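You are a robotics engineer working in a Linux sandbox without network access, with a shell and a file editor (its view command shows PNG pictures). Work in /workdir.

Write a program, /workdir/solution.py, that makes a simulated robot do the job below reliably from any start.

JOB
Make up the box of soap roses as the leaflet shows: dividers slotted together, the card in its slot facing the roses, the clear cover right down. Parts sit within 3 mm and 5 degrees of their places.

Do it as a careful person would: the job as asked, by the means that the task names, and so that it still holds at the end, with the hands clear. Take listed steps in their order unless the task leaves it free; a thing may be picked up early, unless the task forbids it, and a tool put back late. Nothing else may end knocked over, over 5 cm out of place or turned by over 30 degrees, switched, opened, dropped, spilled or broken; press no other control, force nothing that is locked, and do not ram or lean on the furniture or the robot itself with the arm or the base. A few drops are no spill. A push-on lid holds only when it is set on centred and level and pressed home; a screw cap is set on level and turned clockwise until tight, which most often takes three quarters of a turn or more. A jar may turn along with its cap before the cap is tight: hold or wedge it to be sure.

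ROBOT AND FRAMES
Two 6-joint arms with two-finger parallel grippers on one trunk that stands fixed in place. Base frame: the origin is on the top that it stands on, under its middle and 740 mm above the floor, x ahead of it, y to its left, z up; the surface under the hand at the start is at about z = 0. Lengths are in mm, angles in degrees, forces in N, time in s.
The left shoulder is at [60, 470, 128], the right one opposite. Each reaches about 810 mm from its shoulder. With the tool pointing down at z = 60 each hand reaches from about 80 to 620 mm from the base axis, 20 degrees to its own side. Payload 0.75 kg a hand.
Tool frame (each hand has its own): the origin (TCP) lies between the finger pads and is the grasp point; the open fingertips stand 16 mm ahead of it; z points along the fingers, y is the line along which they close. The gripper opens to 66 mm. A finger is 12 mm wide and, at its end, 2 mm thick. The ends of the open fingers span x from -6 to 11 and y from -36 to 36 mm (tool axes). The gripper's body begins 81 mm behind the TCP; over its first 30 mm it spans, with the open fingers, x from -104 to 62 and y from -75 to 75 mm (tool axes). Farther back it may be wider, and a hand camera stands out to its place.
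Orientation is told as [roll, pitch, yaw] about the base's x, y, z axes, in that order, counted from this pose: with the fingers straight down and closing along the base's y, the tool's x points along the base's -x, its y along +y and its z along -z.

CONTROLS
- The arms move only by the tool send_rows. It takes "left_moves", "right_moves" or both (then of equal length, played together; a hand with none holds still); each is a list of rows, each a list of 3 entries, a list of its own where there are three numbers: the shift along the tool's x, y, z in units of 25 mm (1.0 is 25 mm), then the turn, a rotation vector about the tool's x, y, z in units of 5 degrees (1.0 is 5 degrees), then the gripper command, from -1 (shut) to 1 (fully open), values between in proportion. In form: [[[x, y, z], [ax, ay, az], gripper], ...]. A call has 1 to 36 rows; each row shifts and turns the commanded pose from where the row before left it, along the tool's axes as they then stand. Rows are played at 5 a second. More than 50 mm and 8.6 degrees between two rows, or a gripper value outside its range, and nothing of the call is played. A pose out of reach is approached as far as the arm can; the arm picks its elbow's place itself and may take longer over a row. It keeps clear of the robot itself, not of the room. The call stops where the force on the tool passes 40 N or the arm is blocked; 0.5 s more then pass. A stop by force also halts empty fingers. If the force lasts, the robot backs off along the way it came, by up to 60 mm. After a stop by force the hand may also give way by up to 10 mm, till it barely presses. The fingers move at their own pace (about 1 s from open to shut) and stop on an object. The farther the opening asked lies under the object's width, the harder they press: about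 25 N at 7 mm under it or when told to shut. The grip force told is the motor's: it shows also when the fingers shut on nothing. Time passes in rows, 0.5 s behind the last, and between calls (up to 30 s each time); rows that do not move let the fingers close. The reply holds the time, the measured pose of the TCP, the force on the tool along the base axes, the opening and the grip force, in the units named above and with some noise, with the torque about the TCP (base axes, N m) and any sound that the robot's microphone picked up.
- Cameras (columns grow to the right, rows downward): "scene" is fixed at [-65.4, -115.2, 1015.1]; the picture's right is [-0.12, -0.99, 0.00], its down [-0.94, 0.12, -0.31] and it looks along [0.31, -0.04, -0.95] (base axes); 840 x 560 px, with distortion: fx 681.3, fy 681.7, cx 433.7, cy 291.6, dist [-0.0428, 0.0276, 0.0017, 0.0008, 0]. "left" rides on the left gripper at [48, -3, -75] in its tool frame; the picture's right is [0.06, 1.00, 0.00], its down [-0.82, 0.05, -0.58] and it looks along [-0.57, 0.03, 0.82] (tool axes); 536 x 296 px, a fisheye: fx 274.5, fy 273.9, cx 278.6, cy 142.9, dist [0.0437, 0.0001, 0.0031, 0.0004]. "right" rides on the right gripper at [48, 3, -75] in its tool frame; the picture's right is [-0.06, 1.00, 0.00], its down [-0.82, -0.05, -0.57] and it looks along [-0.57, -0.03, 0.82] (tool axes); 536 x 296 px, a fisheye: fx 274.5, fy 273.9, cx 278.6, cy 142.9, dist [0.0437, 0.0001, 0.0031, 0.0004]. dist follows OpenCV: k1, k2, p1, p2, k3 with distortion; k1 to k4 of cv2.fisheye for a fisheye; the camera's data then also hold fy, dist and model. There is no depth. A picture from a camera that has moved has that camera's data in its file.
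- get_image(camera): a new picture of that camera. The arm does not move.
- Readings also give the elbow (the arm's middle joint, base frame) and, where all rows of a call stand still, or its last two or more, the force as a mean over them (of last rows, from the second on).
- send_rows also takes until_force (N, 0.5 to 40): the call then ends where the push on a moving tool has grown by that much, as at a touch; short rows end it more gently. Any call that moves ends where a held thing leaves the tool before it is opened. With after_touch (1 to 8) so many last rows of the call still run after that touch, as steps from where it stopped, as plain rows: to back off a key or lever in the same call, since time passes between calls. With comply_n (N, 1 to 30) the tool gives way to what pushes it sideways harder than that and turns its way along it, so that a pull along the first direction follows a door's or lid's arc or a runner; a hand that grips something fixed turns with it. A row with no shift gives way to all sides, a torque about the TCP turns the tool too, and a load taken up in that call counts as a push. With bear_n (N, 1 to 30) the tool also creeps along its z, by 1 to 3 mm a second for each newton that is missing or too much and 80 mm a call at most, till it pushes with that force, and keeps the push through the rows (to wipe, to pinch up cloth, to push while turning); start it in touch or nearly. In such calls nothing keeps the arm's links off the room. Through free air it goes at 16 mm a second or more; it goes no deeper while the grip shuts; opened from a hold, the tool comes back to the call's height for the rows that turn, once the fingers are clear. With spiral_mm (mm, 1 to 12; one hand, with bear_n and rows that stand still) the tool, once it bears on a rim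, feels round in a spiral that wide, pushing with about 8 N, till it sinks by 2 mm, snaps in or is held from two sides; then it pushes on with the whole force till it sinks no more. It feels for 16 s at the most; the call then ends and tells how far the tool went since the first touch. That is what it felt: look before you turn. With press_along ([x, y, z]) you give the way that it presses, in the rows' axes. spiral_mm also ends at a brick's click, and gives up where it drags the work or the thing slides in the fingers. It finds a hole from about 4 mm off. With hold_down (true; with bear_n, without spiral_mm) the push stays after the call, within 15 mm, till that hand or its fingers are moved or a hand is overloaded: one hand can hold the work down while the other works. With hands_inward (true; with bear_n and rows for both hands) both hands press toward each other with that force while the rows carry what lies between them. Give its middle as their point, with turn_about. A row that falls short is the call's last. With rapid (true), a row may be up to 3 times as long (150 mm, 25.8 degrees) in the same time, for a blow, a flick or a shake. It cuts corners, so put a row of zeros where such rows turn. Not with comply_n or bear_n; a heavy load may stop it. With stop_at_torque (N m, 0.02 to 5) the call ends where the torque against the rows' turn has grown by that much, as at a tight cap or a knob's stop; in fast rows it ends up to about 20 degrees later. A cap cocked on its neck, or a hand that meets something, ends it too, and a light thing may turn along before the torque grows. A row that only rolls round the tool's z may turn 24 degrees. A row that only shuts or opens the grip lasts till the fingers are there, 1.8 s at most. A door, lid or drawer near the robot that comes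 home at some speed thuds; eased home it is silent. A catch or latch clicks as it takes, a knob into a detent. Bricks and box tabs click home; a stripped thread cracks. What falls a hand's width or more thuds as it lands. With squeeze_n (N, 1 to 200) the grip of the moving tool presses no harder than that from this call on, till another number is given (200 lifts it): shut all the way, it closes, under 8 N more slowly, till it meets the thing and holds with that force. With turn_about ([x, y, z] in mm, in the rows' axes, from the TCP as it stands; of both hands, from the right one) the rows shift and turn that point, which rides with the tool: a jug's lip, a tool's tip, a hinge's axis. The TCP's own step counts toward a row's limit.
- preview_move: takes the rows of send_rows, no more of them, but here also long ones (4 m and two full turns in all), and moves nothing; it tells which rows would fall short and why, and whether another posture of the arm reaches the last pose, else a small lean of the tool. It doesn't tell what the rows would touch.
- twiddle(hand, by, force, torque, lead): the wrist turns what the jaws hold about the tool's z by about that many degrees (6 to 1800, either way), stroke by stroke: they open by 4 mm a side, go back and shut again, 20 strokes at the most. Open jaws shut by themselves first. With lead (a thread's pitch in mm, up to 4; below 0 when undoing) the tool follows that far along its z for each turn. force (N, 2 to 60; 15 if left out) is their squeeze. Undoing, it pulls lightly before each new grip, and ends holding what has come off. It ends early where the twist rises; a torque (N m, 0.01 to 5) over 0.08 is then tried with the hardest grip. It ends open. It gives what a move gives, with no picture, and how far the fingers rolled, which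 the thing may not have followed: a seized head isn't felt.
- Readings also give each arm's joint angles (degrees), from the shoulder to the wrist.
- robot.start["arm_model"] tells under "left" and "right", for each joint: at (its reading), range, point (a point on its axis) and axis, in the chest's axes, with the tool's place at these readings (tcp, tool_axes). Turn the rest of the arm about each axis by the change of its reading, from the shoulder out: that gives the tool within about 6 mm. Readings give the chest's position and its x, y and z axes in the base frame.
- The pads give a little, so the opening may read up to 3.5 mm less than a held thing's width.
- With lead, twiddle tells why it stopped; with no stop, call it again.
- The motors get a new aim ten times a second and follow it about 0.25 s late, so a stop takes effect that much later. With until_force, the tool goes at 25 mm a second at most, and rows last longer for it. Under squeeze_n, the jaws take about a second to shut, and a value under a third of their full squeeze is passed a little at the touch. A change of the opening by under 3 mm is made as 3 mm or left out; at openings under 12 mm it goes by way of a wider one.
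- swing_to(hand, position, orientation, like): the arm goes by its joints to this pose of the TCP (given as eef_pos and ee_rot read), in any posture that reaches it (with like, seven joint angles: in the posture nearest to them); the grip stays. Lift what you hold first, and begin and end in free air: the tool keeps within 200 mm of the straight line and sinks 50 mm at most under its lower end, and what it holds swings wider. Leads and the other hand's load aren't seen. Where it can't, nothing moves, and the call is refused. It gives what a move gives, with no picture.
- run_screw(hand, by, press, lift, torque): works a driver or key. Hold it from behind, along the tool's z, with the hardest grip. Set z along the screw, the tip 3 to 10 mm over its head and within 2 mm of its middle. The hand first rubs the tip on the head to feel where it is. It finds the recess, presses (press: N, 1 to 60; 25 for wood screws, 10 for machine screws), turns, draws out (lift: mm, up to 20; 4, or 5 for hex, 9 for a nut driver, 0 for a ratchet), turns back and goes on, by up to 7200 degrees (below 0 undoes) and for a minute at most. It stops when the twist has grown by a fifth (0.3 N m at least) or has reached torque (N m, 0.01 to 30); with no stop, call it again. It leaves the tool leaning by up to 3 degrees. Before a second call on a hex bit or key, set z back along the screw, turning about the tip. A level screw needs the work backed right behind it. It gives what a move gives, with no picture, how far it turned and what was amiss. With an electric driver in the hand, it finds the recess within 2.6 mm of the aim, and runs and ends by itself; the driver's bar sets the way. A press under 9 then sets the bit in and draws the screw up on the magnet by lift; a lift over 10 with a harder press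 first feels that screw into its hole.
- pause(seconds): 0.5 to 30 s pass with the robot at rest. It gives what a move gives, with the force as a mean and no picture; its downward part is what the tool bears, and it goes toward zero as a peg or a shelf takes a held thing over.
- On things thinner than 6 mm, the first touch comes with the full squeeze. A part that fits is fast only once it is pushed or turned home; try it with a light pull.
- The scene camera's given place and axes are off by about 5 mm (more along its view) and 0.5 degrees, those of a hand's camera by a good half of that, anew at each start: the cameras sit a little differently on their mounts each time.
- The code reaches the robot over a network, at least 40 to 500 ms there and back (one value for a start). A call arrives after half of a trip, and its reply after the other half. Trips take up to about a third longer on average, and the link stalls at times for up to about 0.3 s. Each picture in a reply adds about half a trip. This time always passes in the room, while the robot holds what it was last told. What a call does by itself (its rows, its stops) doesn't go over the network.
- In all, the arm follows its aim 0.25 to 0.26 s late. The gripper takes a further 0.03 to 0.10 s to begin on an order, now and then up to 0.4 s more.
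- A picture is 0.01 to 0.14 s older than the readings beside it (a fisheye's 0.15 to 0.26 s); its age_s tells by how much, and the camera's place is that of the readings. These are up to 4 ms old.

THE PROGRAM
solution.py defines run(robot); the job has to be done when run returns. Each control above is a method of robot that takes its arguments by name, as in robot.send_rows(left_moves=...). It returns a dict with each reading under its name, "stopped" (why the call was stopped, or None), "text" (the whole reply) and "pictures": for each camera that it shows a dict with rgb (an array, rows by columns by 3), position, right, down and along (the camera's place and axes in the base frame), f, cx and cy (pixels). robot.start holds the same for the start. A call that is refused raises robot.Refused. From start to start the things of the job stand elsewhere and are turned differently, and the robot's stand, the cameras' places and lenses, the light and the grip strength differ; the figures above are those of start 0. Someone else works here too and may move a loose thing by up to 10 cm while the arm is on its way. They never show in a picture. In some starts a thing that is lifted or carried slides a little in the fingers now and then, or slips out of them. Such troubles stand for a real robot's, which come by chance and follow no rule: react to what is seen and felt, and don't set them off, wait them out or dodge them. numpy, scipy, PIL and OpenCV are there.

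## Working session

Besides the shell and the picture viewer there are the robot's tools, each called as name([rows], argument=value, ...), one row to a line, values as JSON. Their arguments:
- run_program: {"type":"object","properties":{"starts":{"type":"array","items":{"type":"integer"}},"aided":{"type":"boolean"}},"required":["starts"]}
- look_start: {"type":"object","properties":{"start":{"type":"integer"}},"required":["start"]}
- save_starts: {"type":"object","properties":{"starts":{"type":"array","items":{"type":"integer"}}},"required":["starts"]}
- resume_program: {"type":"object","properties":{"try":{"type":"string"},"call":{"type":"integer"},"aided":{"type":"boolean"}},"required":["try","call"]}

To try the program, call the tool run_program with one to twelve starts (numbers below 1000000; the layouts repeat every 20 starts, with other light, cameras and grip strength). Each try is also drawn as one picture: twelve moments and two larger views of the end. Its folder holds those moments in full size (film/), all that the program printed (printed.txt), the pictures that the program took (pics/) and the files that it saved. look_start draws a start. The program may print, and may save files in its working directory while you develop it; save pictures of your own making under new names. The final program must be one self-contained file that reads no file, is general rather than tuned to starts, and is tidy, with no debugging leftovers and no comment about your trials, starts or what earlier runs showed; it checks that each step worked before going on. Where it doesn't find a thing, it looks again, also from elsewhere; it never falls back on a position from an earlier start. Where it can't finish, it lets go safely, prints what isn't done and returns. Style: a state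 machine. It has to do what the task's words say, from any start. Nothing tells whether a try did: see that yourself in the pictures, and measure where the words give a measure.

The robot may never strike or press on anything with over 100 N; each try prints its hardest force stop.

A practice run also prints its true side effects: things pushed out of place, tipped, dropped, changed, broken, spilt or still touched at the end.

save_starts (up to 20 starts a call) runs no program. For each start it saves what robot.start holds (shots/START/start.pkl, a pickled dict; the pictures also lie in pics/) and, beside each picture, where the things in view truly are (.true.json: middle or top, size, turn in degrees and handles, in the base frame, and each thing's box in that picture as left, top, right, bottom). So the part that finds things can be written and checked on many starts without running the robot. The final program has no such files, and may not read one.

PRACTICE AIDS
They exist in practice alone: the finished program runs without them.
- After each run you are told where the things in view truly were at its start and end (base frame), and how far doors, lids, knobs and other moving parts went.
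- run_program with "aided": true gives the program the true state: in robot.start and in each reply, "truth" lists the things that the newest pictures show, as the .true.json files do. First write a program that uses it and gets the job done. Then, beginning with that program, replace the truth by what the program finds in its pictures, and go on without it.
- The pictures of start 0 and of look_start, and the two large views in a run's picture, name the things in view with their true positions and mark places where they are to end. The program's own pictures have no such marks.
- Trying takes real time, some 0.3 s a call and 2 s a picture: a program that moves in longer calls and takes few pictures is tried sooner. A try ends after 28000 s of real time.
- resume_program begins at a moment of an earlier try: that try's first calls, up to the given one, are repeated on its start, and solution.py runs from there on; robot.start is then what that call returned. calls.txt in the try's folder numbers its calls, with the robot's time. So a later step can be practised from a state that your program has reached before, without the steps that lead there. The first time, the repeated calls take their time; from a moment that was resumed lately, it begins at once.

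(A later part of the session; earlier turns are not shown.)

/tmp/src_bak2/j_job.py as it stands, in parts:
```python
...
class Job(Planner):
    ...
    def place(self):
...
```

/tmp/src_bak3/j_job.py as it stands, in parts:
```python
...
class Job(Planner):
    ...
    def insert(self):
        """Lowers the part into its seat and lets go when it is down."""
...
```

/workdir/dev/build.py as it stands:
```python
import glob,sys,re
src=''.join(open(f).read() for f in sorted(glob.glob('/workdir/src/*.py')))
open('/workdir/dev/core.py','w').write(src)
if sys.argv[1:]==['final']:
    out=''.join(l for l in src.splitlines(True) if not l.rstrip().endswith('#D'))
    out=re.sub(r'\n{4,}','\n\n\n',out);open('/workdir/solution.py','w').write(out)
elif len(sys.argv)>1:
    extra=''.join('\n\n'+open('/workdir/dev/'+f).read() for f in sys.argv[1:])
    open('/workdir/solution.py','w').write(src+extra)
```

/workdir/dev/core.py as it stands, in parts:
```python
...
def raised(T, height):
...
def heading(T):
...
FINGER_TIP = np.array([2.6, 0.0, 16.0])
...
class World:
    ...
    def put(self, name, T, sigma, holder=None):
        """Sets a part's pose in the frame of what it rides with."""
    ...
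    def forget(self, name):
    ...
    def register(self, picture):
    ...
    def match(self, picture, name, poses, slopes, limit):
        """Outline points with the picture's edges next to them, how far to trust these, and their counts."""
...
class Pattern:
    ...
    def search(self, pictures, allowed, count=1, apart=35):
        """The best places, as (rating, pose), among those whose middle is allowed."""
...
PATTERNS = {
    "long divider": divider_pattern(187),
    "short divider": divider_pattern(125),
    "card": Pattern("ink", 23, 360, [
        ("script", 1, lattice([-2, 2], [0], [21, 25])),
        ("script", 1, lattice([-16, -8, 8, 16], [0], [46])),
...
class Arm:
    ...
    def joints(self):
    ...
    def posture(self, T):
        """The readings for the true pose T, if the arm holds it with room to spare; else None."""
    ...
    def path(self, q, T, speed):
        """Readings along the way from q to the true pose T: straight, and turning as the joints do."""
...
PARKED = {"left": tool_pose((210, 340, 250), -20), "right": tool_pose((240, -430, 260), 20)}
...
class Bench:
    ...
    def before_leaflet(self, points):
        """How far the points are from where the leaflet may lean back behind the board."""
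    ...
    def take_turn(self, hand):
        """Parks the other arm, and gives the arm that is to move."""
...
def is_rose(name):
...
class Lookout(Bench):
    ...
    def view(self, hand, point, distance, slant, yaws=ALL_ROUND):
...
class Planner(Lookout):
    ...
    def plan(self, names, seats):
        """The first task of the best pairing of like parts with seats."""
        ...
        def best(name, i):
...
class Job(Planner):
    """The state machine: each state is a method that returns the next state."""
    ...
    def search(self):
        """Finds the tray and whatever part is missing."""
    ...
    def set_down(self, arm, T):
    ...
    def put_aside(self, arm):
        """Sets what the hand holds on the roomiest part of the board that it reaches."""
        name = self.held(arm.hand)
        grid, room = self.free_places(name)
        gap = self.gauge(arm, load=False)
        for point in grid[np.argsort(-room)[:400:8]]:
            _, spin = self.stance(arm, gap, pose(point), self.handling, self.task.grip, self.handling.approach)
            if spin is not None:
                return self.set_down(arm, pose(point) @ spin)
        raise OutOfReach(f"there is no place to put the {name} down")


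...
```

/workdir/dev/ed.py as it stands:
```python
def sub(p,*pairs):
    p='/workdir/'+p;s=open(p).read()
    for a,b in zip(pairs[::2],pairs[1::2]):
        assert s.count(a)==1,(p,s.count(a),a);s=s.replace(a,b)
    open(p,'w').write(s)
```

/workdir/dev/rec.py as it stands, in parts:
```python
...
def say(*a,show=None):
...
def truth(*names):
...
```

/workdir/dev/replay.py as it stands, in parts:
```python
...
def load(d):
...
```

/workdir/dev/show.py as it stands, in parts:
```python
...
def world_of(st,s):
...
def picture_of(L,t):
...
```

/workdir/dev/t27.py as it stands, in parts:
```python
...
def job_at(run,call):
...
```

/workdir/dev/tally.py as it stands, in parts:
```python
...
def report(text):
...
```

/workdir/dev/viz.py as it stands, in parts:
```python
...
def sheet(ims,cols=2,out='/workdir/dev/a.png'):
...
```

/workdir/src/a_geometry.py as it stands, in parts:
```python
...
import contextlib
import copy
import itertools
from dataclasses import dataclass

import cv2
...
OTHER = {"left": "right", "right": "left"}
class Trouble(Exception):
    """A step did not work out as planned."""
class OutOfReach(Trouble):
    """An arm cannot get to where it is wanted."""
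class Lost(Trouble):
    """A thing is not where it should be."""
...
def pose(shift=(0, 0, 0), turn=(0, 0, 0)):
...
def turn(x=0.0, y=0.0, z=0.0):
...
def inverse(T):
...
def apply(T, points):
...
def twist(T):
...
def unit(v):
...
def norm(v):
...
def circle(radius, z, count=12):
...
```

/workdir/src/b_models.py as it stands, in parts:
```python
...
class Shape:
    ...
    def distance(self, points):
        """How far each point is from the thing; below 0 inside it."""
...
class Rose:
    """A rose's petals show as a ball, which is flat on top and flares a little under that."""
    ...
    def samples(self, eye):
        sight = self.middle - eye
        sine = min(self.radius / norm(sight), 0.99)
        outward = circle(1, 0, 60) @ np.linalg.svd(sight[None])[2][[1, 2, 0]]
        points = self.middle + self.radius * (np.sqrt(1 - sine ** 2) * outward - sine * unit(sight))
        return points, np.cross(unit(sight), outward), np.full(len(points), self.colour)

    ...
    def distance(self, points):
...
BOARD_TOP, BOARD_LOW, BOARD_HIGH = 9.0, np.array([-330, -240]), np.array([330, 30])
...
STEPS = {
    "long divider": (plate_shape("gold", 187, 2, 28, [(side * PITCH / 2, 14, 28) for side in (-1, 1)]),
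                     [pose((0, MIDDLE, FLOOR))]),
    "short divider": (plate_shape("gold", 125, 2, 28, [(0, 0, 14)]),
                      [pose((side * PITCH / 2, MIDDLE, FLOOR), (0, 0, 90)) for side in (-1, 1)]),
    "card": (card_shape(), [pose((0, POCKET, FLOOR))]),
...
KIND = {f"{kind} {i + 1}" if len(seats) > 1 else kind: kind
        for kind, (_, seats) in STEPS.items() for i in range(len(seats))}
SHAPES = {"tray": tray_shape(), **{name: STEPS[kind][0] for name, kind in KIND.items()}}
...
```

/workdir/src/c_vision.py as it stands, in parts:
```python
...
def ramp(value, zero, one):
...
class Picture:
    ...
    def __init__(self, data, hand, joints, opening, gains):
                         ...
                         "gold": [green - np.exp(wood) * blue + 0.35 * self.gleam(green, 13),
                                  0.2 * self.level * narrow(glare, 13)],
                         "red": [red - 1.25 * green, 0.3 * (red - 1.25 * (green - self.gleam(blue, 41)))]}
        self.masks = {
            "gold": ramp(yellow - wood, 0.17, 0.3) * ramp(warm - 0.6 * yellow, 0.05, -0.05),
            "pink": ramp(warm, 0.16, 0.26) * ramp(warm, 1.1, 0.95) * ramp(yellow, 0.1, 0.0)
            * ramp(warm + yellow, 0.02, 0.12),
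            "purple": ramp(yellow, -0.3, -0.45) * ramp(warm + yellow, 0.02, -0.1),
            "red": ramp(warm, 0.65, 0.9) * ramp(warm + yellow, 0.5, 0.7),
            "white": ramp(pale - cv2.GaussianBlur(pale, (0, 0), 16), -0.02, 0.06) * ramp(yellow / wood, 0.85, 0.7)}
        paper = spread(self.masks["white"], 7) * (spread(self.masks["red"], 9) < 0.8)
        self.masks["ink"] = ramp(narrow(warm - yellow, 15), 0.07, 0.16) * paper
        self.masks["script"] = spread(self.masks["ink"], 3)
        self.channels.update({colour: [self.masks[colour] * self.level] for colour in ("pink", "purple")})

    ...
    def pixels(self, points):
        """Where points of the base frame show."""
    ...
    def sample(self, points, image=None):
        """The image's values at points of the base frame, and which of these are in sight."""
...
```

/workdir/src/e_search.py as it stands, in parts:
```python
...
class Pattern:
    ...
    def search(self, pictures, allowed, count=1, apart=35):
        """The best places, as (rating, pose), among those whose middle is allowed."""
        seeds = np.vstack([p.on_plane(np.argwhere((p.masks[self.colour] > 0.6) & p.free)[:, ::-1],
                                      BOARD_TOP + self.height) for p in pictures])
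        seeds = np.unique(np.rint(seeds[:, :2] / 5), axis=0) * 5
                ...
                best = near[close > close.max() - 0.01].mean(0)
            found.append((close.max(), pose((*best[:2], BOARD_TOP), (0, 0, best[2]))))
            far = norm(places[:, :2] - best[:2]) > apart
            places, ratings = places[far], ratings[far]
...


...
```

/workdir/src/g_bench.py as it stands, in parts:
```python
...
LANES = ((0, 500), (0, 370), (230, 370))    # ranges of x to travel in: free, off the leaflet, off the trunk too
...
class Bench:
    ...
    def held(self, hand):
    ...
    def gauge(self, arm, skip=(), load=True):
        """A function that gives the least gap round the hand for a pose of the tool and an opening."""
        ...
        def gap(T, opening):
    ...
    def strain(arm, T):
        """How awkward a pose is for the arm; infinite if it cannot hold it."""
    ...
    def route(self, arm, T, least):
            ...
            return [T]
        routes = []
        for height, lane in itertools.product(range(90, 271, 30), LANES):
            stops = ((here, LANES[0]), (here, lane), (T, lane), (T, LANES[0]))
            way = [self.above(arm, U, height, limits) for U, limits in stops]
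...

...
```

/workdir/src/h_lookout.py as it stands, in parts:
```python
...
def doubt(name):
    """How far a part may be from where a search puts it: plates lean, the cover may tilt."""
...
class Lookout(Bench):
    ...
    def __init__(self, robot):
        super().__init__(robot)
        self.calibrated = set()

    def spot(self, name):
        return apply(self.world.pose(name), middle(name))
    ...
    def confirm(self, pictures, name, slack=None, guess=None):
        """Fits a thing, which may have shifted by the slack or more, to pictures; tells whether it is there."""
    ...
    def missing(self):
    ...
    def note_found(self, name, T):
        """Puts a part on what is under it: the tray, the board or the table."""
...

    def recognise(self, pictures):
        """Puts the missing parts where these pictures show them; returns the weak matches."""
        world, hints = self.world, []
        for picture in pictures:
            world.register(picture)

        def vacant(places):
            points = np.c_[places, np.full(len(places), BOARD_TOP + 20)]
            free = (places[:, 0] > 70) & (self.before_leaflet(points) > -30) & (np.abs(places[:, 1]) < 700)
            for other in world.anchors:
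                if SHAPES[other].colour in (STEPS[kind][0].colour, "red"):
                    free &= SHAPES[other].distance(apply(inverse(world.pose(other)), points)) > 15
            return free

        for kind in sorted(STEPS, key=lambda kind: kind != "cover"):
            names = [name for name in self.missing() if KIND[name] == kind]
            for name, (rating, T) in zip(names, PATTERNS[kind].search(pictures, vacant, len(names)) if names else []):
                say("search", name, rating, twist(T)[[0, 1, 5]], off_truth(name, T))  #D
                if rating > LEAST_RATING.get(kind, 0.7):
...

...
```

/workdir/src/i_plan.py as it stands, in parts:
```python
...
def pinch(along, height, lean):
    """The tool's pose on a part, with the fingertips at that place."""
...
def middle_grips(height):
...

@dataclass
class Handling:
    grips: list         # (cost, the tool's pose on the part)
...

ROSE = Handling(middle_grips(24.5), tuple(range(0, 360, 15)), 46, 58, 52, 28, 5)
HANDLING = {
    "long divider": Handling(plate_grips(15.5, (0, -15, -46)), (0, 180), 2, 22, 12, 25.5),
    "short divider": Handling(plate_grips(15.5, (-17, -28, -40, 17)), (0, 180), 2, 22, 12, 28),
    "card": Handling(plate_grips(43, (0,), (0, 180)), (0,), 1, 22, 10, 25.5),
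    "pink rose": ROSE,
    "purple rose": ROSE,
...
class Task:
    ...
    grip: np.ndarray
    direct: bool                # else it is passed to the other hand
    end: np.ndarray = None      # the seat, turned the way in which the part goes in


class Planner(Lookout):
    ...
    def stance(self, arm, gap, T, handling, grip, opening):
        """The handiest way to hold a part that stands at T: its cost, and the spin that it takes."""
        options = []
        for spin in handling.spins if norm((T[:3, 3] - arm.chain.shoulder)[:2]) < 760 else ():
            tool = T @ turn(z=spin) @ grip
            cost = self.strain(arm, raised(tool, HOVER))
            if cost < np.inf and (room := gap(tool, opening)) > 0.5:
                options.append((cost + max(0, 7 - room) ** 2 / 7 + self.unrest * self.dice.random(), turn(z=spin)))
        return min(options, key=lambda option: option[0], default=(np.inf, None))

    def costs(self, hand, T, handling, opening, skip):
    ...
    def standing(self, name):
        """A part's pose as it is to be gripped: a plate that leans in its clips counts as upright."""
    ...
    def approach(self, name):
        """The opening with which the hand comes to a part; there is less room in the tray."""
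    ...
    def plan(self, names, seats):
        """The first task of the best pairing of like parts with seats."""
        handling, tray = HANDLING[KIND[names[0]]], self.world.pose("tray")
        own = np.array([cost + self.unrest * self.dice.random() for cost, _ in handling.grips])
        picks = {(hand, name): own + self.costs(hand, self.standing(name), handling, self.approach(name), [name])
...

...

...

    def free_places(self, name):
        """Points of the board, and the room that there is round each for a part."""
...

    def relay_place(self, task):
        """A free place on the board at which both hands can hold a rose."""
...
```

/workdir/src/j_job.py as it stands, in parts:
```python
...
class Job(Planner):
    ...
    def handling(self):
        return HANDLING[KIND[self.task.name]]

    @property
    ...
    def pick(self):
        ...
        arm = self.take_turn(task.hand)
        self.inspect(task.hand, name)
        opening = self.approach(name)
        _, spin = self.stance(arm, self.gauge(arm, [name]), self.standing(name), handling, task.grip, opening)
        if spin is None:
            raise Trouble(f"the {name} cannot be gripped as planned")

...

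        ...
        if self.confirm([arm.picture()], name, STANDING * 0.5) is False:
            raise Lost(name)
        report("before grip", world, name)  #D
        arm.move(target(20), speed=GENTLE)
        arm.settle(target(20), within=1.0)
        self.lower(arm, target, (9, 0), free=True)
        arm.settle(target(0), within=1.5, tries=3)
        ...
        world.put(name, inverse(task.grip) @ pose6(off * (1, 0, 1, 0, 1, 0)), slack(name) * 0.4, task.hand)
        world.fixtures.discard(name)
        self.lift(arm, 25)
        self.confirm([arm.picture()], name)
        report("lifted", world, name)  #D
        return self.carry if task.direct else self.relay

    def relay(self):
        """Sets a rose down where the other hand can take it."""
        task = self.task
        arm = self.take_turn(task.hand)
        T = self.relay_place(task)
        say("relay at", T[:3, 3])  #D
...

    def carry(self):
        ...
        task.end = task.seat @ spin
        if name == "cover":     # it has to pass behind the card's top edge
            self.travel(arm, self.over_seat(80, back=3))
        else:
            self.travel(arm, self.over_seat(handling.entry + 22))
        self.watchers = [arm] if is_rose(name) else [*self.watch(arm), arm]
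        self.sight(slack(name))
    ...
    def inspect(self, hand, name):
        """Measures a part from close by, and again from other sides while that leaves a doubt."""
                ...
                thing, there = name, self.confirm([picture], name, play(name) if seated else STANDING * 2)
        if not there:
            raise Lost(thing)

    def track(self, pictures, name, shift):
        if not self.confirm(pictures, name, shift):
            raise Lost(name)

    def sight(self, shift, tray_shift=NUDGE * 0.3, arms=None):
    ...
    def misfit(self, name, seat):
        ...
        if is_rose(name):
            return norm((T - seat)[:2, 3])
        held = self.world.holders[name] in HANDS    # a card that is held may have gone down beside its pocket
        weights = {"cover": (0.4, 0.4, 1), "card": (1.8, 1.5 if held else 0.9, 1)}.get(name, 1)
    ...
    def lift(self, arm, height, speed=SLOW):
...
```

```bash
cd /workdir && export OMP_NUM_THREADS=1 OPENBLAS_NUM_THREADS=1; sed -n 55,140p src/a_geometry.py; python - <<'EOF'
import sys;sys.path.insert(0,'dev')
from ed import sub
sub('src/c_vision.py','''            "red": ramp(warm, 0.65''','''            "green": ramp(warm, -0.05, -0.2) * ramp(yellow, 0.15, 0.3),
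            "red": ramp(warm, 0.65''')
sub('src/b_models.py','''        outward = circle(1, 0, 60) @ np.linalg.svd(sight[None])[2][[1, 2, 0]]
''','''        outward = round_about(sight)
''')
sub('src/h_lookout.py','''        self.calibrated = set()
''','''        self.calibrated = set()
        self.lying = {}     # the roses that lie on their sides, with the yaw in which their tops point
''','''    def recognise(self, pictures):
        """Puts the missing parts where these pictures show them; returns the weak matches."""
        world, hints = self.world, []
        for picture in pictures:
            world.register(picture)

        def vacant(places):
            points = np.c_[places, np.full(len(places), BOARD_TOP + 20)]
            free = (places[:, 0] > 70) & (self.before_leaflet(points) > -30) & (np.abs(places[:, 1]) < 700)
            for other in world.anchors:
                if SHAPES[other].colour in (STEPS[kind][0].colour, "red"):
                    free &= SHAPES[other].distance(apply(inverse(world.pose(other)), points)) > 15
            return free

        for kind in sorted(STEPS, key=lambda kind: kind != "cover"):
            names = [name for name in self.missing() if KIND[name] == kind]
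            for name, (rating, T) in zip(names, PATTERNS[kind].search(pictures, vacant, len(names)) if names else []):
''','''    def matches(self, pictures, kind, count):
        """The best matches for a kind of part, as (rating, pose), away from the known things of its colour."""
        world = self.world
        for picture in pictures:
            world.register(picture)

        def vacant(places):
            points = np.c_[places, np.full(len(places), BOARD_TOP + 20)]
            free = (places[:, 0] > 70) & (self.before_leaflet(points) > -30) & (np.abs(places[:, 1]) < 700)
            for other in world.anchors:
                if SHAPES[other].colour in (STEPS[kind][0].colour, "red"):
                    free &= SHAPES[other].distance(apply(inverse(world.pose(other)), points)) > 15
            return free
        return PATTERNS[kind].search(pictures, vacant, count) if count else []

    def note_moved(self, picture):
        """A rose that shows where none was is the nearest loose one of its colour that is not seen at its place."""
        for kind in ("pink rose", "purple rose"):
            loose = [name for name, holder in self.world.holders.items() if KIND.get(name) == kind and not holder]
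            for rating, T in self.matches([picture], kind, min(1, len(loose))):
                gone = [name for name in loose if rating > 0.7 and not self.confirm([picture], name)]
                say("stray", kind, rating, T[:2, 3], gone)  #D
                if gone:
                    self.note_found(min(gone, key=lambda name: norm(self.spot(name) - T[:3, 3])), T)

    def note_lying(self, picture, name):
        """Seen from above, a rose shows its green foot only if it lies on its side."""
        centre = apply(self.world.pose(name), Rose.middle)
        sight = unit(centre - picture.camera[:3, 3])
        outward = round_about(sight)
        green, seen = picture.sample(centre + 26 * outward, picture.masks["green"])
        say("foot", name, sight[2], seen.mean(), (green * seen)[outward[:, 2] > -0.2].sum())  #D
        if sight[2] < -0.85 and (green * seen)[outward[:, 2] > -0.2].sum() > 4:
            x, y, _ = -green @ outward
            self.lying[name] = np.degrees(np.arctan2(y, x))
        elif sight[2] < -0.85 and seen.all():
            self.lying.pop(name, None)

    def recognise(self, pictures):
        """Puts the missing parts where these pictures show them; returns the weak matches."""
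        hints = []
        for kind in sorted(STEPS, key=lambda kind: kind != "cover"):
            names = [name for name in self.missing() if KIND[name] == kind]
            for name, (rating, T) in zip(names, self.matches(pictures, kind, len(names))):
''')
EOF
```

```text
    U = np.eye(4)
    U[:3, :3] = T[:3, :3].T
    U[:3, 3] = -T[:3, :3].T @ T[:3, 3]
    return U


def apply(T, points):
    return np.asarray(points, float) @ T[:3, :3].T + T[:3, 3]


def rotation_vector(R):
    v = np.array([R[2, 1] - R[1, 2], R[0, 2] - R[2, 0], R[1, 0] - R[0, 1]]) / 2
    sine, cosine = np.linalg.norm(v), (R[0, 0] + R[1, 1] + R[2, 2] - 1) / 2
    if cosine < -0.99:
        return np.degrees(cv2.Rodrigues(np.ascontiguousarray(R[:3, :3]))[0].ravel())
    return np.degrees(v * np.arctan2(sine, cosine) / max(sine, 1e-12))


def twist(T):
    return np.r_[T[:3, 3], rotation_vector(T)]


def difference(A, B):
    """The shift and the turn, along the base axes, that take pose B to pose A."""
    return np.r_[A[:3, 3] - B[:3, 3], rotation_vector(A[:3, :3] @ B[:3, :3].T)]


def between(A, B, share):
    d = difference(B, A) * share
    T = pose(turn=d[3:]) @ A
    T[:3, 3] = A[:3, 3] + d[:3]
    return T


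def raised(T, height):
    return pose((0, 0, height)) @ T


def heading(T):
    return np.degrees(np.arctan2(T[1, 0], T[0, 0]))


def wrap(angle, period=360.0):
    return (angle + period / 2) % period - period / 2


def unit(v):
    return v / np.maximum(np.linalg.norm(v, axis=-1, keepdims=True), 1e-12)


def norm(v):
    return np.linalg.norm(v, axis=-1)


def lattice(*axes):
    return np.stack(np.meshgrid(*axes, indexing="ij"), -1).reshape(-1, len(axes)).astype(float)


def circle(radius, z, count=12):
    angles = np.arange(count) * 2 * np.pi / count
    return np.c_[radius * np.cos(angles), radius * np.sin(angles), np.full(count, z)]


DOWN = np.diag([-1.0, 1.0, -1.0, 1.0])


def tool_pose(position, yaw=0.0, lean=0.0):
    """The tool pointing down, its camera looking towards yaw, leant so that it points ahead."""
    return pose(position) @ turn(y=-lean, z=yaw) @ DOWN


def read_pose(reply, hand):
    return pose(reply[hand + "_eef_pos"]) @ turn(*reply[hand + "_ee_rot"]) @ DOWN


def frame_of(origin, axes):
    u, _, v = np.linalg.svd(np.transpose(axes))
    T = pose(origin)
    T[:3, :3] = u @ v
    return T


def camera_pose(data):
    return frame_of(data["position"], [data["right"], data["down"], data["along"]])
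```

```bash
cd /workdir && export OMP_NUM_THREADS=1 OPENBLAS_NUM_THREADS=1; python - <<'EOF'
import sys;sys.path.insert(0,'dev')
from ed import sub
sub('src/a_geometry.py','''DOWN = np.diag''','''def round_about(axis):
    """Directions all round an axis, square to it."""
    return circle(1, 0, 60) @ np.linalg.svd(axis[None])[2][[1, 2, 0]]


DOWN = np.diag''')
sub('src/i_plan.py','''ROSE = Handling(middle_grips(24.5), tuple(range(0, 360, 15)), 46, 58, 52, 28, 5)
''','''ROSE = Handling(middle_grips(24.5), tuple(range(0, 360, 15)), 46, 58, 52, 28, 5)
LYING_ROSE = dataclasses.replace(ROSE, spins=(0,), grips=[
    (abs(lean - 30) / 10, turn(z=facing) @ pinch(0, 24.5, lean * side))
    for lean in (10, 20, 30, 40) for facing, side in ((0, 1), (180, -1))])
RIGHTING = 60.0     # a lying rose that is turned up by this much rocks on to its foot
''','''@dataclass
class Handling''','''@dataclasses.dataclass
class Handling''','''@dataclass
class Task''','''@dataclasses.dataclass
class Task''','''    direct: bool                # else it is passed to the other hand
''','''    direct: bool                # else it is set down first, upright and in reach of the other hand
''','''        if name == "cover":
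            return T
        return pose(''','''        if name == "cover":
            return T
        if name in self.lying:
            return pose(apply(T, (0, 0, 22))) @ turn(y=RIGHTING, z=self.lying[name]) @ pose(-Rose.middle)
        return pose(''','''        handling, tray = HANDLING[KIND[names[0]]], self.world.pose("tray")
''','''        for name in set(names) & set(self.lying):
            return self.plan_righting(name, seats[0])
        handling, tray = HANDLING[KIND[names[0]]], self.world.pose("tray")
''','''    def free_places(self, name):''','''    def plan_righting(self, name, seat):
        """The task of standing a lying rose up again."""
        options = [(own + cost + self.unrest * self.dice.random(), Task(name, seat, hand, grip, False))
                   for hand in HANDS for (own, grip), cost in zip(
                       LYING_ROSE.grips, self.costs(hand, self.standing(name), LYING_ROSE, self.approach(name), [name]))]
        cost, task = min(options, key=lambda option: option[0])
        say("plan righting", cost, name, task.hand, twist(task.grip @ pose(FINGER_TIP) @ DOWN))  #D
        if cost == np.inf:
            raise OutOfReach(f"the {name} lies on its side, and no hand can stand it up")
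        return task

    def free_places(self, name):''')
sub('src/a_geometry.py','''import copy
import itertools
from dataclasses import dataclass
''','''import copy
import dataclasses
import itertools
''')
sub('src/j_job.py','''        return HANDLING[KIND[self.task.name]]
''','''        return LYING_ROSE if self.task.name in self.lying else HANDLING[KIND[self.task.name]]
''','''        self.inspect(task.hand, name)
        opening = self.approach(name)
''','''        self.inspect(task.hand, name)
        if self.handling is not handling:
            raise Trouble(f"the {name} does not stand as it seemed to")
        opening = self.approach(name)
''','''        world.fixtures.discard(name)
        self.lift(arm, 25)
''','''        world.fixtures.discard(name)
        self.lying.pop(name, None)
        self.lift(arm, 25)
''','''        """Sets a rose down where the other hand can take it."""
        task = self.task
        arm = self.take_turn(task.hand)
''','''        """Sets a rose down where the other hand can take it, once that hand has looked whether there is room."""
        task = self.task
        self.note_moved(self.view(OTHER[task.hand], self.relay_place(task)[:3, 3], 280, 10))
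        arm = self.take_turn(task.hand)
''','''                raise Lost(name)
            report("review", self.world, name)  #D
''','''                raise Lost(name)
            for picture in pictures:
                self.note_lying(picture, name)
            report("review", self.world, name)  #D
''','''        if not there:
            raise Lost(thing)

''','''        if not there:
            raise Lost(thing)
        self.note_moved(picture)
        if is_rose(name):
            self.note_lying(picture, name)

''','''            return norm((T - seat)[:2, 3])
''','''            return np.inf if name in self.lying else norm((T - seat)[:2, 3])
''')
EOF
python dev/build.py; cat dev/t27.py | head -40; cat dev/wedge.py
```

```text
import sys;sys.path.insert(0,'/workdir/dev')
from show import *
import pickle,time
def job_at(run,call):
    d='/workdir/runs/'+run;st,L=load(d);S=[s for s in pickle.load(open(d+'/snaps.pkl','rb')) if s[1]<=call]
    class R:Refused=KeyError
    r=R();r.start={**st,'pictures':{h:{**st['pictures'][h],'rgb':np.full((296,536,3),100,np.uint8)} for h in HANDS}};j=Job(r);j.world.adopt(world_of(st,S[-1][2]));j.unknown=19
    w0=world_of(st,next(s[2] for s in S if s[4]=='long divider'));T=w0.pose('long divider');T=pose(T[:3,3],(0,0,heading(T)));j.board=T@turn(z=180*(T[0,1]<0))
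    for h,a in j.arms.items():
        a.opening=a.jaws=next(r[h+'_gripper_width'] for n,k,r in L[:call][::-1] if h+'_gripper_width' in r)
        def move(*poses,a=a,**k):a.world.joints[a.hand]=a.posture(poses[-1])
        a.move=move
    return j
if __name__=='__main__':
  for call,name in ((158,'long divider'),(588,'cover'),(153,'card')):
    j=job_at('018_start2' if name=='card' else '018_start14',call);w=j.world;watcher=j.arms['left'];T=w.pose('tray')@STEPS[name][1][0];point=apply(T,middle(name)+(0,0,15));way=point-watcher.chain.shoulder
    yaws=np.degrees(np.arctan2(way[1],way[0]))+np.arange(-70,71,10);print(twist(T),twist(j.board),twist(j.arms['right'].tool@DOWN))
    for least in (30,15):
        try:
            t=time.time();j.aim_camera(watcher,point,300,60,yaws[np.abs(wrap(yaws-heading(T),180))>least],15);print(least,twist(watcher.tool@DOWN),time.time()-t);break
        except OutOfReach as e:print(least,e)
plain_withdraw=Job.withdraw
def forced(s,arm,opening):
    if is_rose(s.task.name) and s.world.holders[s.task.name]=='tray' and opening>48.5:
        gap=s.gauge(arm,[s.task.name,'card']);opening=next((o for o in range(53,67) if gap(arm.tool,o)<-2),66);say('forced',opening)
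    plain_withdraw(s,arm,opening);say('after',arm.opening,REC.last[arm.hand+'_grip_force'],truth('tray'))
Job.withdraw=forced
```

```bash
cd /workdir && export OMP_NUM_THREADS=1 OPENBLAS_NUM_THREADS=1; cat > dev/t58.py <<'EOF'
"""green feet and stray roses in the logged close-ups"""
import sys;sys.path.insert(0,'/workdir/dev')
from show import *
import pickle,glob,re,os,time
class Fake(Lookout):
    def __init__(s,w,clips):s.world=w;s.lying={};s.clips=clips;s.board=clips
def one(d):
    st,L=load(d);S=[s for s in pickle.load(open(d+'/snaps.pkl','rb')) if s[0]=='post'];out=[]
    state=None;want={}
    for line in open(d+'/debug.txt'):
        if m:=re.match(r'\[\d+\] == (\w+)',line):state=m[1];first=True
        if (m:=re.match(r'\[(\d+)\] confirm (.*?) True',line)) and m[2]!='tray' and (state=='review' or state=='pick' and first):want[int(m[1]),m[2]]=state;first=False
    T=world_of(st,next(s[2] for s in S if s[4]=='long divider')).pose('long divider');T=pose(T[:3,3],(0,0,heading(T)));board=T@turn(z=180*(T[0,1]<0))
    last={(s[1],s[4],s[3][0][0]):s for s in S if (s[1],s[4]) in want}
    for (c,name,k),s in last.items():
        w=world_of(st,s[2]);f=Fake(w,board);f.clips=[1];p=picture_of(L,s[3][0]);w.register(p)
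        C.say=lambda *a,**kw:out.append((os.path.basename(d),k,want[c,name],*a)) if a[0] in('foot','stray') else None
        if want[c,name]=='pick':f.note_moved(p)
        if is_rose(name):
            f.note_lying(p,name)
            if f.lying:out.append((os.path.basename(d),k,'','LYING',f.lying))
    return out
if __name__=='__main__':
    from multiprocessing import Pool
    ds=sorted(d for a in sys.argv[1:] for d in glob.glob('/workdir/runs/'+a))
    R=sum(Pool(2).map(one,ds,1),[])
    for st in('pick','review'):
        F=[r for r in R if r[3]=='foot' and r[2]==st];print(st,len(F),'steep',np.mean([r[5]<-.85 for r in F]),'all seen',np.mean([r[6]==1 for r in F]))
        for r in sorted(F,key=lambda r:-r[7])[:7]:print('  ',r[0],r[1],r[4],np.round(r[5:],2))
    F=[r for r in R if r[3]=='stray'];print('stray',len(F))
    for r in sorted(F,key=lambda r:-r[5])[:14]:print('  ',r[0],r[1],r[4],round(r[5],2),r[6],r[7])
    print([r for r in R if r[3]=='LYING'])
EOF
time python dev/t58.py '029_*' '027_*' '024_*' '023_*' '021_*'
```

```text
pick 529 steep 0.9262759924385633 all seen 1.0
   029_start319 307 purple rose 2 [-0.99  1.   12.46]
   029_start319 434 purple rose 2 [-0.99  1.   12.1 ]
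   029_start323 296 pink rose 1 [-0.8   1.    0.01]
   021_start54 273 pink rose 3 [-0.99  1.    0.  ]
   021_start54 301 pink rose 1 [-0.99  1.    0.  ]
   021_start54 321 pink rose 1 [-0.98  1.    0.  ]
   021_start54 351 pink rose 2 [-0.98  1.    0.  ]
review 1008 steep 1.0 all seen 0.5694444444444444
   029_start319 430 purple rose 2 [-0.94  0.62 11.64]
   029_start319 432 purple rose 2 [-0.94  0.83 10.  ]
   021_start61 526 purple rose 2 [-0.95  0.83  0.14]
   027_start231 414 purple rose 1 [-0.95  0.42  0.08]
   021_start61 526 purple rose 1 [-0.99  1.    0.07]
   021_start61 528 pink rose 3 [-0.99  1.    0.05]
   021_start69 503 purple rose 1 [-0.99  1.    0.03]
stray 671
   029_start319 268 purple rose 0.97 [254.88 -18.84] ['purple rose 2', 'purple rose 3']
   029_start314 553 purple rose 0.89 [ 378.3 -245.6] []
   023_start101 297 pink rose 0.83 [ 198.08 -172.36] []
   023_start93 236 pink rose 0.83 [ 269.52 -217.71] ['pink rose 2']
   023_start93 288 pink rose 0.83 [ 270.45 -217.69] []
   023_start97 297 pink rose 0.83 [ 311.45 -227.34] []
   024_start105 291 pink rose 0.83 [ 288.8 -196.9] []
   024_start107 242 pink rose 0.83 [ 292.34 -187.47] ['pink rose 1']
   024_start107 289 pink rose 0.83 [ 292.25 -186.9 ] []
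   024_start114 383 purple rose 0.83 [ 369.78 -227.73] []
   027_start224 285 pink rose 0.83 [ 358.09 -107.66] []
   027_start227 276 pink rose 0.83 [ 294.9  -187.11] []
   027_start228 240 pink rose 0.83 [227.1 -31.9] ['pink rose 1']
   027_start233 309 pink rose 0.83 [ 267.72 -217.64] []
[('029_start319', 307, '', 'LYING', {'purple rose 2': np.float64(41.14347723200124)}), ('029_start319', 430, '', 'LYING', {'purple rose 2': np.float64(156.80477332147026)}), ('029_start319', 432, '', 'LYING', {'purple rose 2': np.float64(157.64988660625284)}), ('029_start319', 434, '', 'LYING', {'purple rose 2': np.float64(152.40407051016535)})]
real	0m35.607s
user	1m8.151s
sys	0m1.415s
```

```bash
cd /workdir && export OMP_NUM_THREADS=1 OPENBLAS_NUM_THREADS=1; cat > dev/t59.py <<'EOF'
import sys;sys.path.insert(0,'/workdir/dev')
from show import *
import pickle
out=[]
for run,c,xy in (('029_start314',553,(378.3,-245.6)),('023_start93',236,(269.5,-217.7)),('024_start107',242,(292.3,-187.5)),('027_start228',240,(227.1,-31.9))):
    d='/workdir/runs/'+run;st,L=load(d);s=[s for s in pickle.load(open(d+'/snaps.pkl','rb')) if s[0]=='post' and s[1]==c][-1]
    w=world_of(st,s[2]);p=picture_of(L,s[3][0]);w.register(p)
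    im=np.clip(p.rgb[...,::-1]*1.3,0,255).astype(np.uint8).copy()
    for q in p.pixels(circle(17,35)+(*xy,0)):cv2.circle(im,tuple(int(v) for v in q),1,(0,255,255),-1)
    out.append(im)
sheet(out,2)
EOF
python dev/t59.py
```

```text
(no output)
```

View /workdir/dev/a.png

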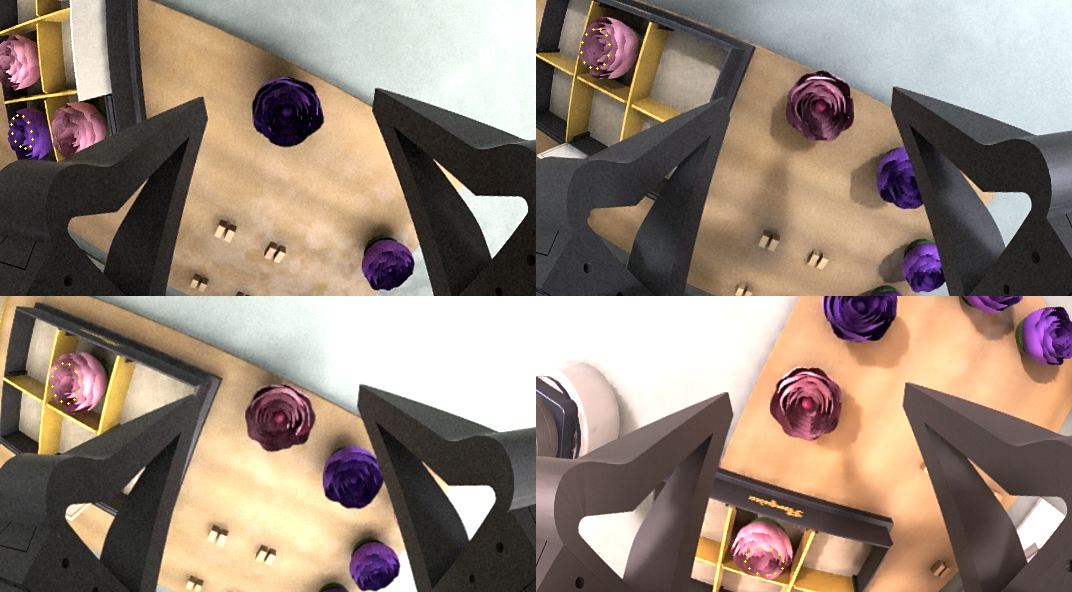

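```bash
cd /workdir && export OMP_NUM_THREADS=1 OPENBLAS_NUM_THREADS=1; python - <<'EOF'
import sys;sys.path.insert(0,'dev')
from ed import sub
sub('src/e_search.py','''            found.append((close.max(), pose((*best[:2], BOARD_TOP), (0, 0, best[2]))))
''','''            if allowed(best[None, :2])[0]:
                found.append((close.max(), pose((*best[:2], BOARD_TOP), (0, 0, best[2]))))
''')
EOF
python dev/build.py; time python dev/t58.py '029_*' '027_*' '024_*' '023_*' '021_*' '022_*' '020_*' | sed -n '/^stray/,$p' | cut -c1-150
```

```text
stray 779
   022_start78 264 purple rose 1.0 [343.43  35.65] ['purple rose 1', 'purple rose 2', 'purple rose 3']
   022_start78 313 purple rose 1.0 [341.83  37.25] ['purple rose 1', 'purple rose 2', 'purple rose 3']
   022_start78 369 purple rose 1.0 [342.19  37.18] ['purple rose 2', 'purple rose 3']
   022_start78 423 purple rose 1.0 [340.6   36.96] ['purple rose 2']
   020_start20 280 purple rose 0.97 [371.67  60.29] ['purple rose 3']
   029_start319 268 purple rose 0.97 [254.88 -18.84] ['purple rose 2', 'purple rose 3']
   020_start20 246 purple rose 0.92 [373.45  60.07] ['purple rose 2', 'purple rose 3']
   020_start20 301 purple rose 0.92 [373.21  61.83] ['purple rose 2', 'purple rose 3']
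   022_start90 124 pink rose 0.79 [430.02 189.74] ['pink rose 1', 'pink rose 2', 'pink rose 3']
   023_start91 74 pink rose 0.77 [543.31 519.72] ['pink rose 2']
   021_start74 65 pink rose 0.74 [546.62 525.3 ] ['pink rose 2']
   029_start329 223 pink rose 0.73 [242.38 534.11] []
   027_start224 229 pink rose 0.72 [230.05 542.76] []
   029_start319 214 pink rose 0.68 [462.49 511.64] []
[('029_start319', 307, '', 'LYING', {'purple rose 2': np.float64(41.14347723200124)}), ('029_start319', 430, '', 'LYING', {'purple rose 2': np.float64
real	0m47.933s
user	1m30.153s
sys	0m3.681s
```

```bash
cd /workdir && export OMP_NUM_THREADS=1 OPENBLAS_NUM_THREADS=1; python - <<'EOF'
import sys;sys.path.insert(0,'dev')
from ed import sub
sub('src/h_lookout.py','''        """A rose that shows where none was is the nearest loose one of its colour that is not seen at its place."""
''','''        """A rose that shows below where none was is the nearest loose one of its colour not seen at its place."""
''','''                gone = [name for name in loose if rating > 0.7 and not self.confirm([picture], name)]
                say("stray", kind, rating, T[:2, 3], gone)  #D
''','''                plain = rating > 0.75 and unit(picture.camera[:3, 3] - T[:3, 3])[2] > 0.7
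                gone = [name for name in loose if plain and not self.confirm([picture], name)]
                say("stray", kind, rating * plain, T[:2, 3], gone) if plain else None  #D
''')
EOF
python dev/build.py; time python dev/t58.py '029_*' '027_*' '024_*' '023_*' '021_*' '022_*' '020_*' | sed -n '/^stray/,$p' | cut -c1-150
cat > dev/t60.py <<'EOF'
"""where a lying rose can be stood up"""
import sys;sys.path.insert(0,'/workdir/dev')
from t27 import *
from multiprocessing import Pool
def one(a):
    run,call,seed=a;j=job_at(run,call);rng=np.random.default_rng(seed);name='purple rose 2';j.clips=[(pose((2000,0,0)),SHAPES['card'])]
    for h in HANDS:j.world.joints[h]=j.arms[h].posture(PARKED[h])
    out=[]
    for k in range(14):
        grid,room=j.free_places(name);ok=(room>26)&(grid[:,1]>j.spot('tray')[1]-30)
        p=grid[rng.choice(np.where(ok)[0])];yaw=rng.uniform(0,360)
        j.world.put(name,pose(p),doubt(name));j.lying={name:yaw}
        try:t=j.plan([name],[STEPS['purple rose'][1][0]]);j.task=t
        except OutOfReach:out.append((p[:2].round(),round(yaw),'no pick'));continue
        j.lying={};j.world.put(name,inverse(t.grip),doubt(name),t.hand)
        try:j.relay_place(t);out.append((p[:2].round(),round(yaw),'ok'))
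        except OutOfReach:out.append((p[:2].round(),round(yaw),'no place',t.hand,twist(t.grip@pose(FINGER_TIP)@DOWN)[3:].round()))
    return out
if __name__=='__main__':
    R=sum(Pool(2).map(one,[('029_start319',244,1),('029_start312',260,2),('029_start323',300,3),('029_start315',330,4)]),[])
    print(collections.Counter(r[2] for r in R))
    for r in R:
        if r[2]!='ok':print(r)
EOF
time python dev/t60.py
```

```text
stray 8
   022_start78 264 purple rose 1.0 [343.43  35.65] ['purple rose 1', 'purple rose 2', 'purple rose 3']
   022_start78 313 purple rose 1.0 [341.83  37.25] ['purple rose 1', 'purple rose 2', 'purple rose 3']
   022_start78 369 purple rose 1.0 [342.19  37.18] ['purple rose 2', 'purple rose 3']
   022_start78 423 purple rose 1.0 [340.6   36.96] ['purple rose 2']
   020_start20 280 purple rose 0.97 [371.67  60.29] ['purple rose 3']
   029_start319 268 purple rose 0.97 [254.88 -18.84] ['purple rose 2', 'purple rose 3']
   020_start20 246 purple rose 0.92 [373.45  60.07] ['purple rose 2', 'purple rose 3']
   020_start20 301 purple rose 0.92 [373.21  61.83] ['purple rose 2', 'purple rose 3']
[('029_start319', 307, '', 'LYING', {'purple rose 2': np.float64(41.14347723200124)}), ('029_start319', 430, '', 'LYING', {'purple rose 2': np.float64
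Counter({'ok': 44, 'no pick': 12})
(array([460.,  26.]), 52, 'no pick')
(array([460., -54.]), 284, 'no pick')
(array([351.,  87.]), 48, 'no pick')
(array([ 421., -163.]), 20, 'no pick')
(array([437.,  47.]), 67, 'no pick')
(array([418.,  15.]), 34, 'no pick')
(array([380., -40.]), 233, 'no pick')
(array([ 414., -110.]), 351, 'no pick')
(array([412.,  20.]), 63, 'no pick')
(array([392., -30.]), 314, 'no pick')
(array([380., 120.]), 325, 'no pick')
(array([ 414., -100.]), 349, 'no pick')
real	0m45.607s
user	1m26.851s
sys	0m2.707s

real	0m7.606s
user	0m13.916s
sys	0m0.074s
```

```bash
cd /workdir && export OMP_NUM_THREADS=1 OPENBLAS_NUM_THREADS=1; python - <<'EOF'
import sys;sys.path.insert(0,'dev')
from ed import sub
sub('src/h_lookout.py','''        """A rose that shows below where none was is the nearest loose one of its colour not seen at its place."""
''','''        """A rose that shows below the camera where none was is taken for the likeliest loose one of its colour."""
''','''                plain = rating > 0.75 and unit(picture.camera[:3, 3] - T[:3, 3])[2] > 0.7
                gone = [name for name in loose if plain and not self.confirm([picture], name)]
                say("stray", kind, rating * plain, T[:2, 3], gone) if plain else None  #D
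                if gone:
                    self.note_found(min(gone, key=lambda name: norm(self.spot(name) - T[:3, 3])), T)
''','''                if rating < 0.75 or unit(picture.camera[:3, 3] - T[:3, 3])[2] < 0.7:
                    continue
                there = {name: self.confirm([picture], name) for name in loose}
                gone = [(there[name] is None, norm(self.spot(name) - T[:3, 3]), name)
                        for name in loose if not there[name]]
                say("stray", kind, rating, T[:2, 3], gone)  #D
                if gone:
                    self.note_found(min(gone)[-1], T)
''')
sub('src/g_bench.py','''        routes = []
        for height, lane in itertools.product(range(90, 271, 30), LANES):
''','''        routes, lowest = [], 120 if self.held(arm.hand) else 90     # high enough to pass over a stray rose
        for height, lane in itertools.product(range(lowest, 271, 30), LANES):
''')
sub('src/i_plan.py','''        options = [(own + cost + self.unrest * self.dice.random(), Task(name, seat, hand, grip, False))
                   for hand in HANDS for (own, grip), cost in zip(
                       LYING_ROSE.grips, self.costs(hand, self.standing(name), LYING_ROSE, self.approach(name), [name]))]
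''','''        options = []
        for hand in HANDS:
            picks = self.costs(hand, self.standing(name), LYING_ROSE, self.approach(name), [name])
            options += [(own + pick, Task(name, seat, hand, grip, False))
                        for pick, (own, grip) in zip(picks, LYING_ROSE.grips)]
''')
EOF
cat > dev/topple.py <<'EOF'
plain_choose,plain_relay=Job.choose,Job.relay
def choose(s):
    if not hasattr(s,'done'):
        s.done=set();s.tip=None;s.rng=np.random.default_rng(int(abs(s.world.pose('tray')[0,3])*10))
        for kind,(_,seats) in STEPS.items():
            if 'rose' not in kind:
                for n,seat in zip([n for n in KIND if KIND[n]==kind],seats):s.seats[n]=seat
    state=plain_choose(s);say('roses',truth('pink','purple'))
    if state==s.pick and s.task.name not in s.done and len(s.done)<4:
        n=s.task.name;s.done.add(n);s.tip=n
        h=min(HANDS,key=lambda h:s.costs(h,s.standing(n),ROSE,58,[n])[2])
        s.task=Task(n,s.task.seat,h,pinch(0,24.5,24),False)
    return state
def relay(s):
    if s.tip!=s.task.name:return plain_relay(s)
    s.tip=None;n=s.task.name;arm=s.take_turn(s.task.hand);grid,room=s.free_places(n);gap=s.gauge(arm,load=False)
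    for k in range(3000):
        p=grid[s.rng.choice(np.where((room>42)&(np.abs(grid[:,1]-30)<220)&(grid[:,0]<400))[0])];T=pose(p+(0,0,28))@turn(y=60,z=s.rng.uniform(0,360))@pose(-Rose.middle);tool=T@s.task.grip
        if s.strain(arm,raised(tool,40))<3 and gap(tool,58)>2:break
    s.set_down(arm,T);say('TOPPLED',n,p,heading(T),truth('pink','purple'))
    s.world.forget(n);s.last_seen.append(p*(1,1,0));return s.search
Job.choose,Job.relay=choose,relay
EOF
python dev/build.py rec.py topple.py
```

```text
(no output)
```

run_program(starts=[340,343], aided=true)

```text
start 340: the program ran to its end; ended at 1041 s after 422 calls; force stops 0; side effects: none; picture: runs/030_start340/film.png
truly, at the start (base frame, mm): gift tray middle [296.0, -169.0, 27.0], turned -91.0 degrees; long divider middle [443.0, -170.0, 23.0], turned -91.0 degrees; short divider middle [400.0, -20.0, 23.0], turned -1.0 degrees; short divider middle [401.0, 30.0, 23.0], turned -1.0 degrees; pink soap rose middle [245.0, -18.0, 30.0], turned -91.0 degrees; purple soap rose middle [246.0, 52.0, 29.0], turned -41.0 degrees; pink soap rose middle [247.0, 122.0, 30.0], turned 9.0 degrees; purple soap rose middle [317.0, 121.0, 29.0], turned 59.0 degrees; pink soap rose middle [452.0, 119.0, 30.0], turned 109.0 degrees; purple soap rose middle [385.0, 120.0, 29.0], turned 159.0 degrees; message card middle [440.0, -385.0, 38.0], turned -91.0 degrees; clear cover middle [304.0, -504.0, 52.0], turned -13.0 degrees; soap rose board middle [338.0, -169.0, 9.0], turned -91.0 degrees; soap rose leaflet middle [598.0, -96.0, 133.0], turned -91.0 degrees; kraft stock box middle [688.0, 204.0, 23.0], turned -88.0 degrees
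truly, at the end (base frame, mm): gift tray middle [294.0, -169.0, 27.0], turned -90.0 degrees; long divider middle [443.0, -170.0, 23.0], turned -91.0 degrees; short divider middle [400.0, -20.0, 23.0], turned -1.0 degrees; short divider middle [401.0, 30.0, 23.0], turned -1.0 degrees; pink soap rose middle [321.0, -234.0, 40.0], turned 135.0 degrees; purple soap rose middle [259.0, -232.0, 39.0], turned -135.0 degrees; pink soap rose middle [253.0, -166.0, 40.0], turned 60.0 degrees; purple soap rose middle [323.0, -169.0, 39.0], turned -51.0 degrees; pink soap rose middle [323.0, -106.0, 40.0], turned -144.0 degrees; purple soap rose middle [260.0, -107.0, 39.0], turned 113.0 degrees; message card middle [440.0, -385.0, 38.0], turned -91.0 degrees; clear cover middle [304.0, -504.0, 52.0], turned -13.0 degrees; soap rose board middle [338.0, -169.0, 9.0], turned -91.0 degrees
The box is made up.

start 343: the program ran to its end; ended at 880 s after 370 calls; force stops 0; side effects: none; picture: runs/030_start343/film.png
truly, at the start (base frame, mm): gift tray middle [278.0, -33.0, 27.0], turned -98.0 degrees; long divider middle [424.0, -53.0, 23.0], turned -98.0 degrees; short divider middle [400.0, 101.0, 23.0], turned -8.0 degrees; short divider middle [407.0, 151.0, 23.0], turned -8.0 degrees; pink soap rose middle [247.0, 123.0, 30.0], turned -98.0 degrees; purple soap rose middle [256.0, 192.0, 29.0], turned -48.0 degrees; pink soap rose middle [266.0, 262.0, 30.0], turned 2.0 degrees; purple soap rose middle [335.0, 252.0, 29.0], turned 52.0 degrees; pink soap rose middle [469.0, 233.0, 30.0], turned 102.0 degrees; purple soap rose middle [403.0, 242.0, 29.0], turned 152.0 degrees; message card middle [393.0, -266.0, 38.0], turned -98.0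 degrees; clear cover middle [240.0, -287.0, 52.0], turned 78.0 degrees; soap rose board middle [320.0, -39.0, 9.0], turned -98.0 degrees; soap rose leaflet middle [620.0, -37.0, 133.0], turned -88.0 degrees
truly, at the end (base frame, mm): gift tray middle [278.0, -33.0, 27.0], turned -98.0 degrees; long divider middle [424.0, -53.0, 23.0], turned -98.0 degrees; short divider middle [400.0, 101.0, 23.0], turned -8.0 degrees; short divider middle [407.0, 151.0, 23.0], turned -8.0 degrees; pink soap rose middle [298.0, -99.0, 40.0], turned 79.0 degrees; purple soap rose middle [307.0, -37.0, 39.0], turned -99.0 degrees; pink soap rose middle [317.0, 25.0, 40.0], turned -98.0 degrees; purple soap rose middle [253.0, 35.0, 39.0], turned 24.0 degrees; pink soap rose middle [243.0, -27.0, 40.0], turned -129.0 degrees; purple soap rose middle [236.0, -89.0, 39.0], turned 98.0 degrees; message card middle [393.0, -266.0, 38.0], turned -98.0 degrees; clear cover middle [240.0, -287.0, 52.0], turned 78.0 degrees
The box is made up.
```

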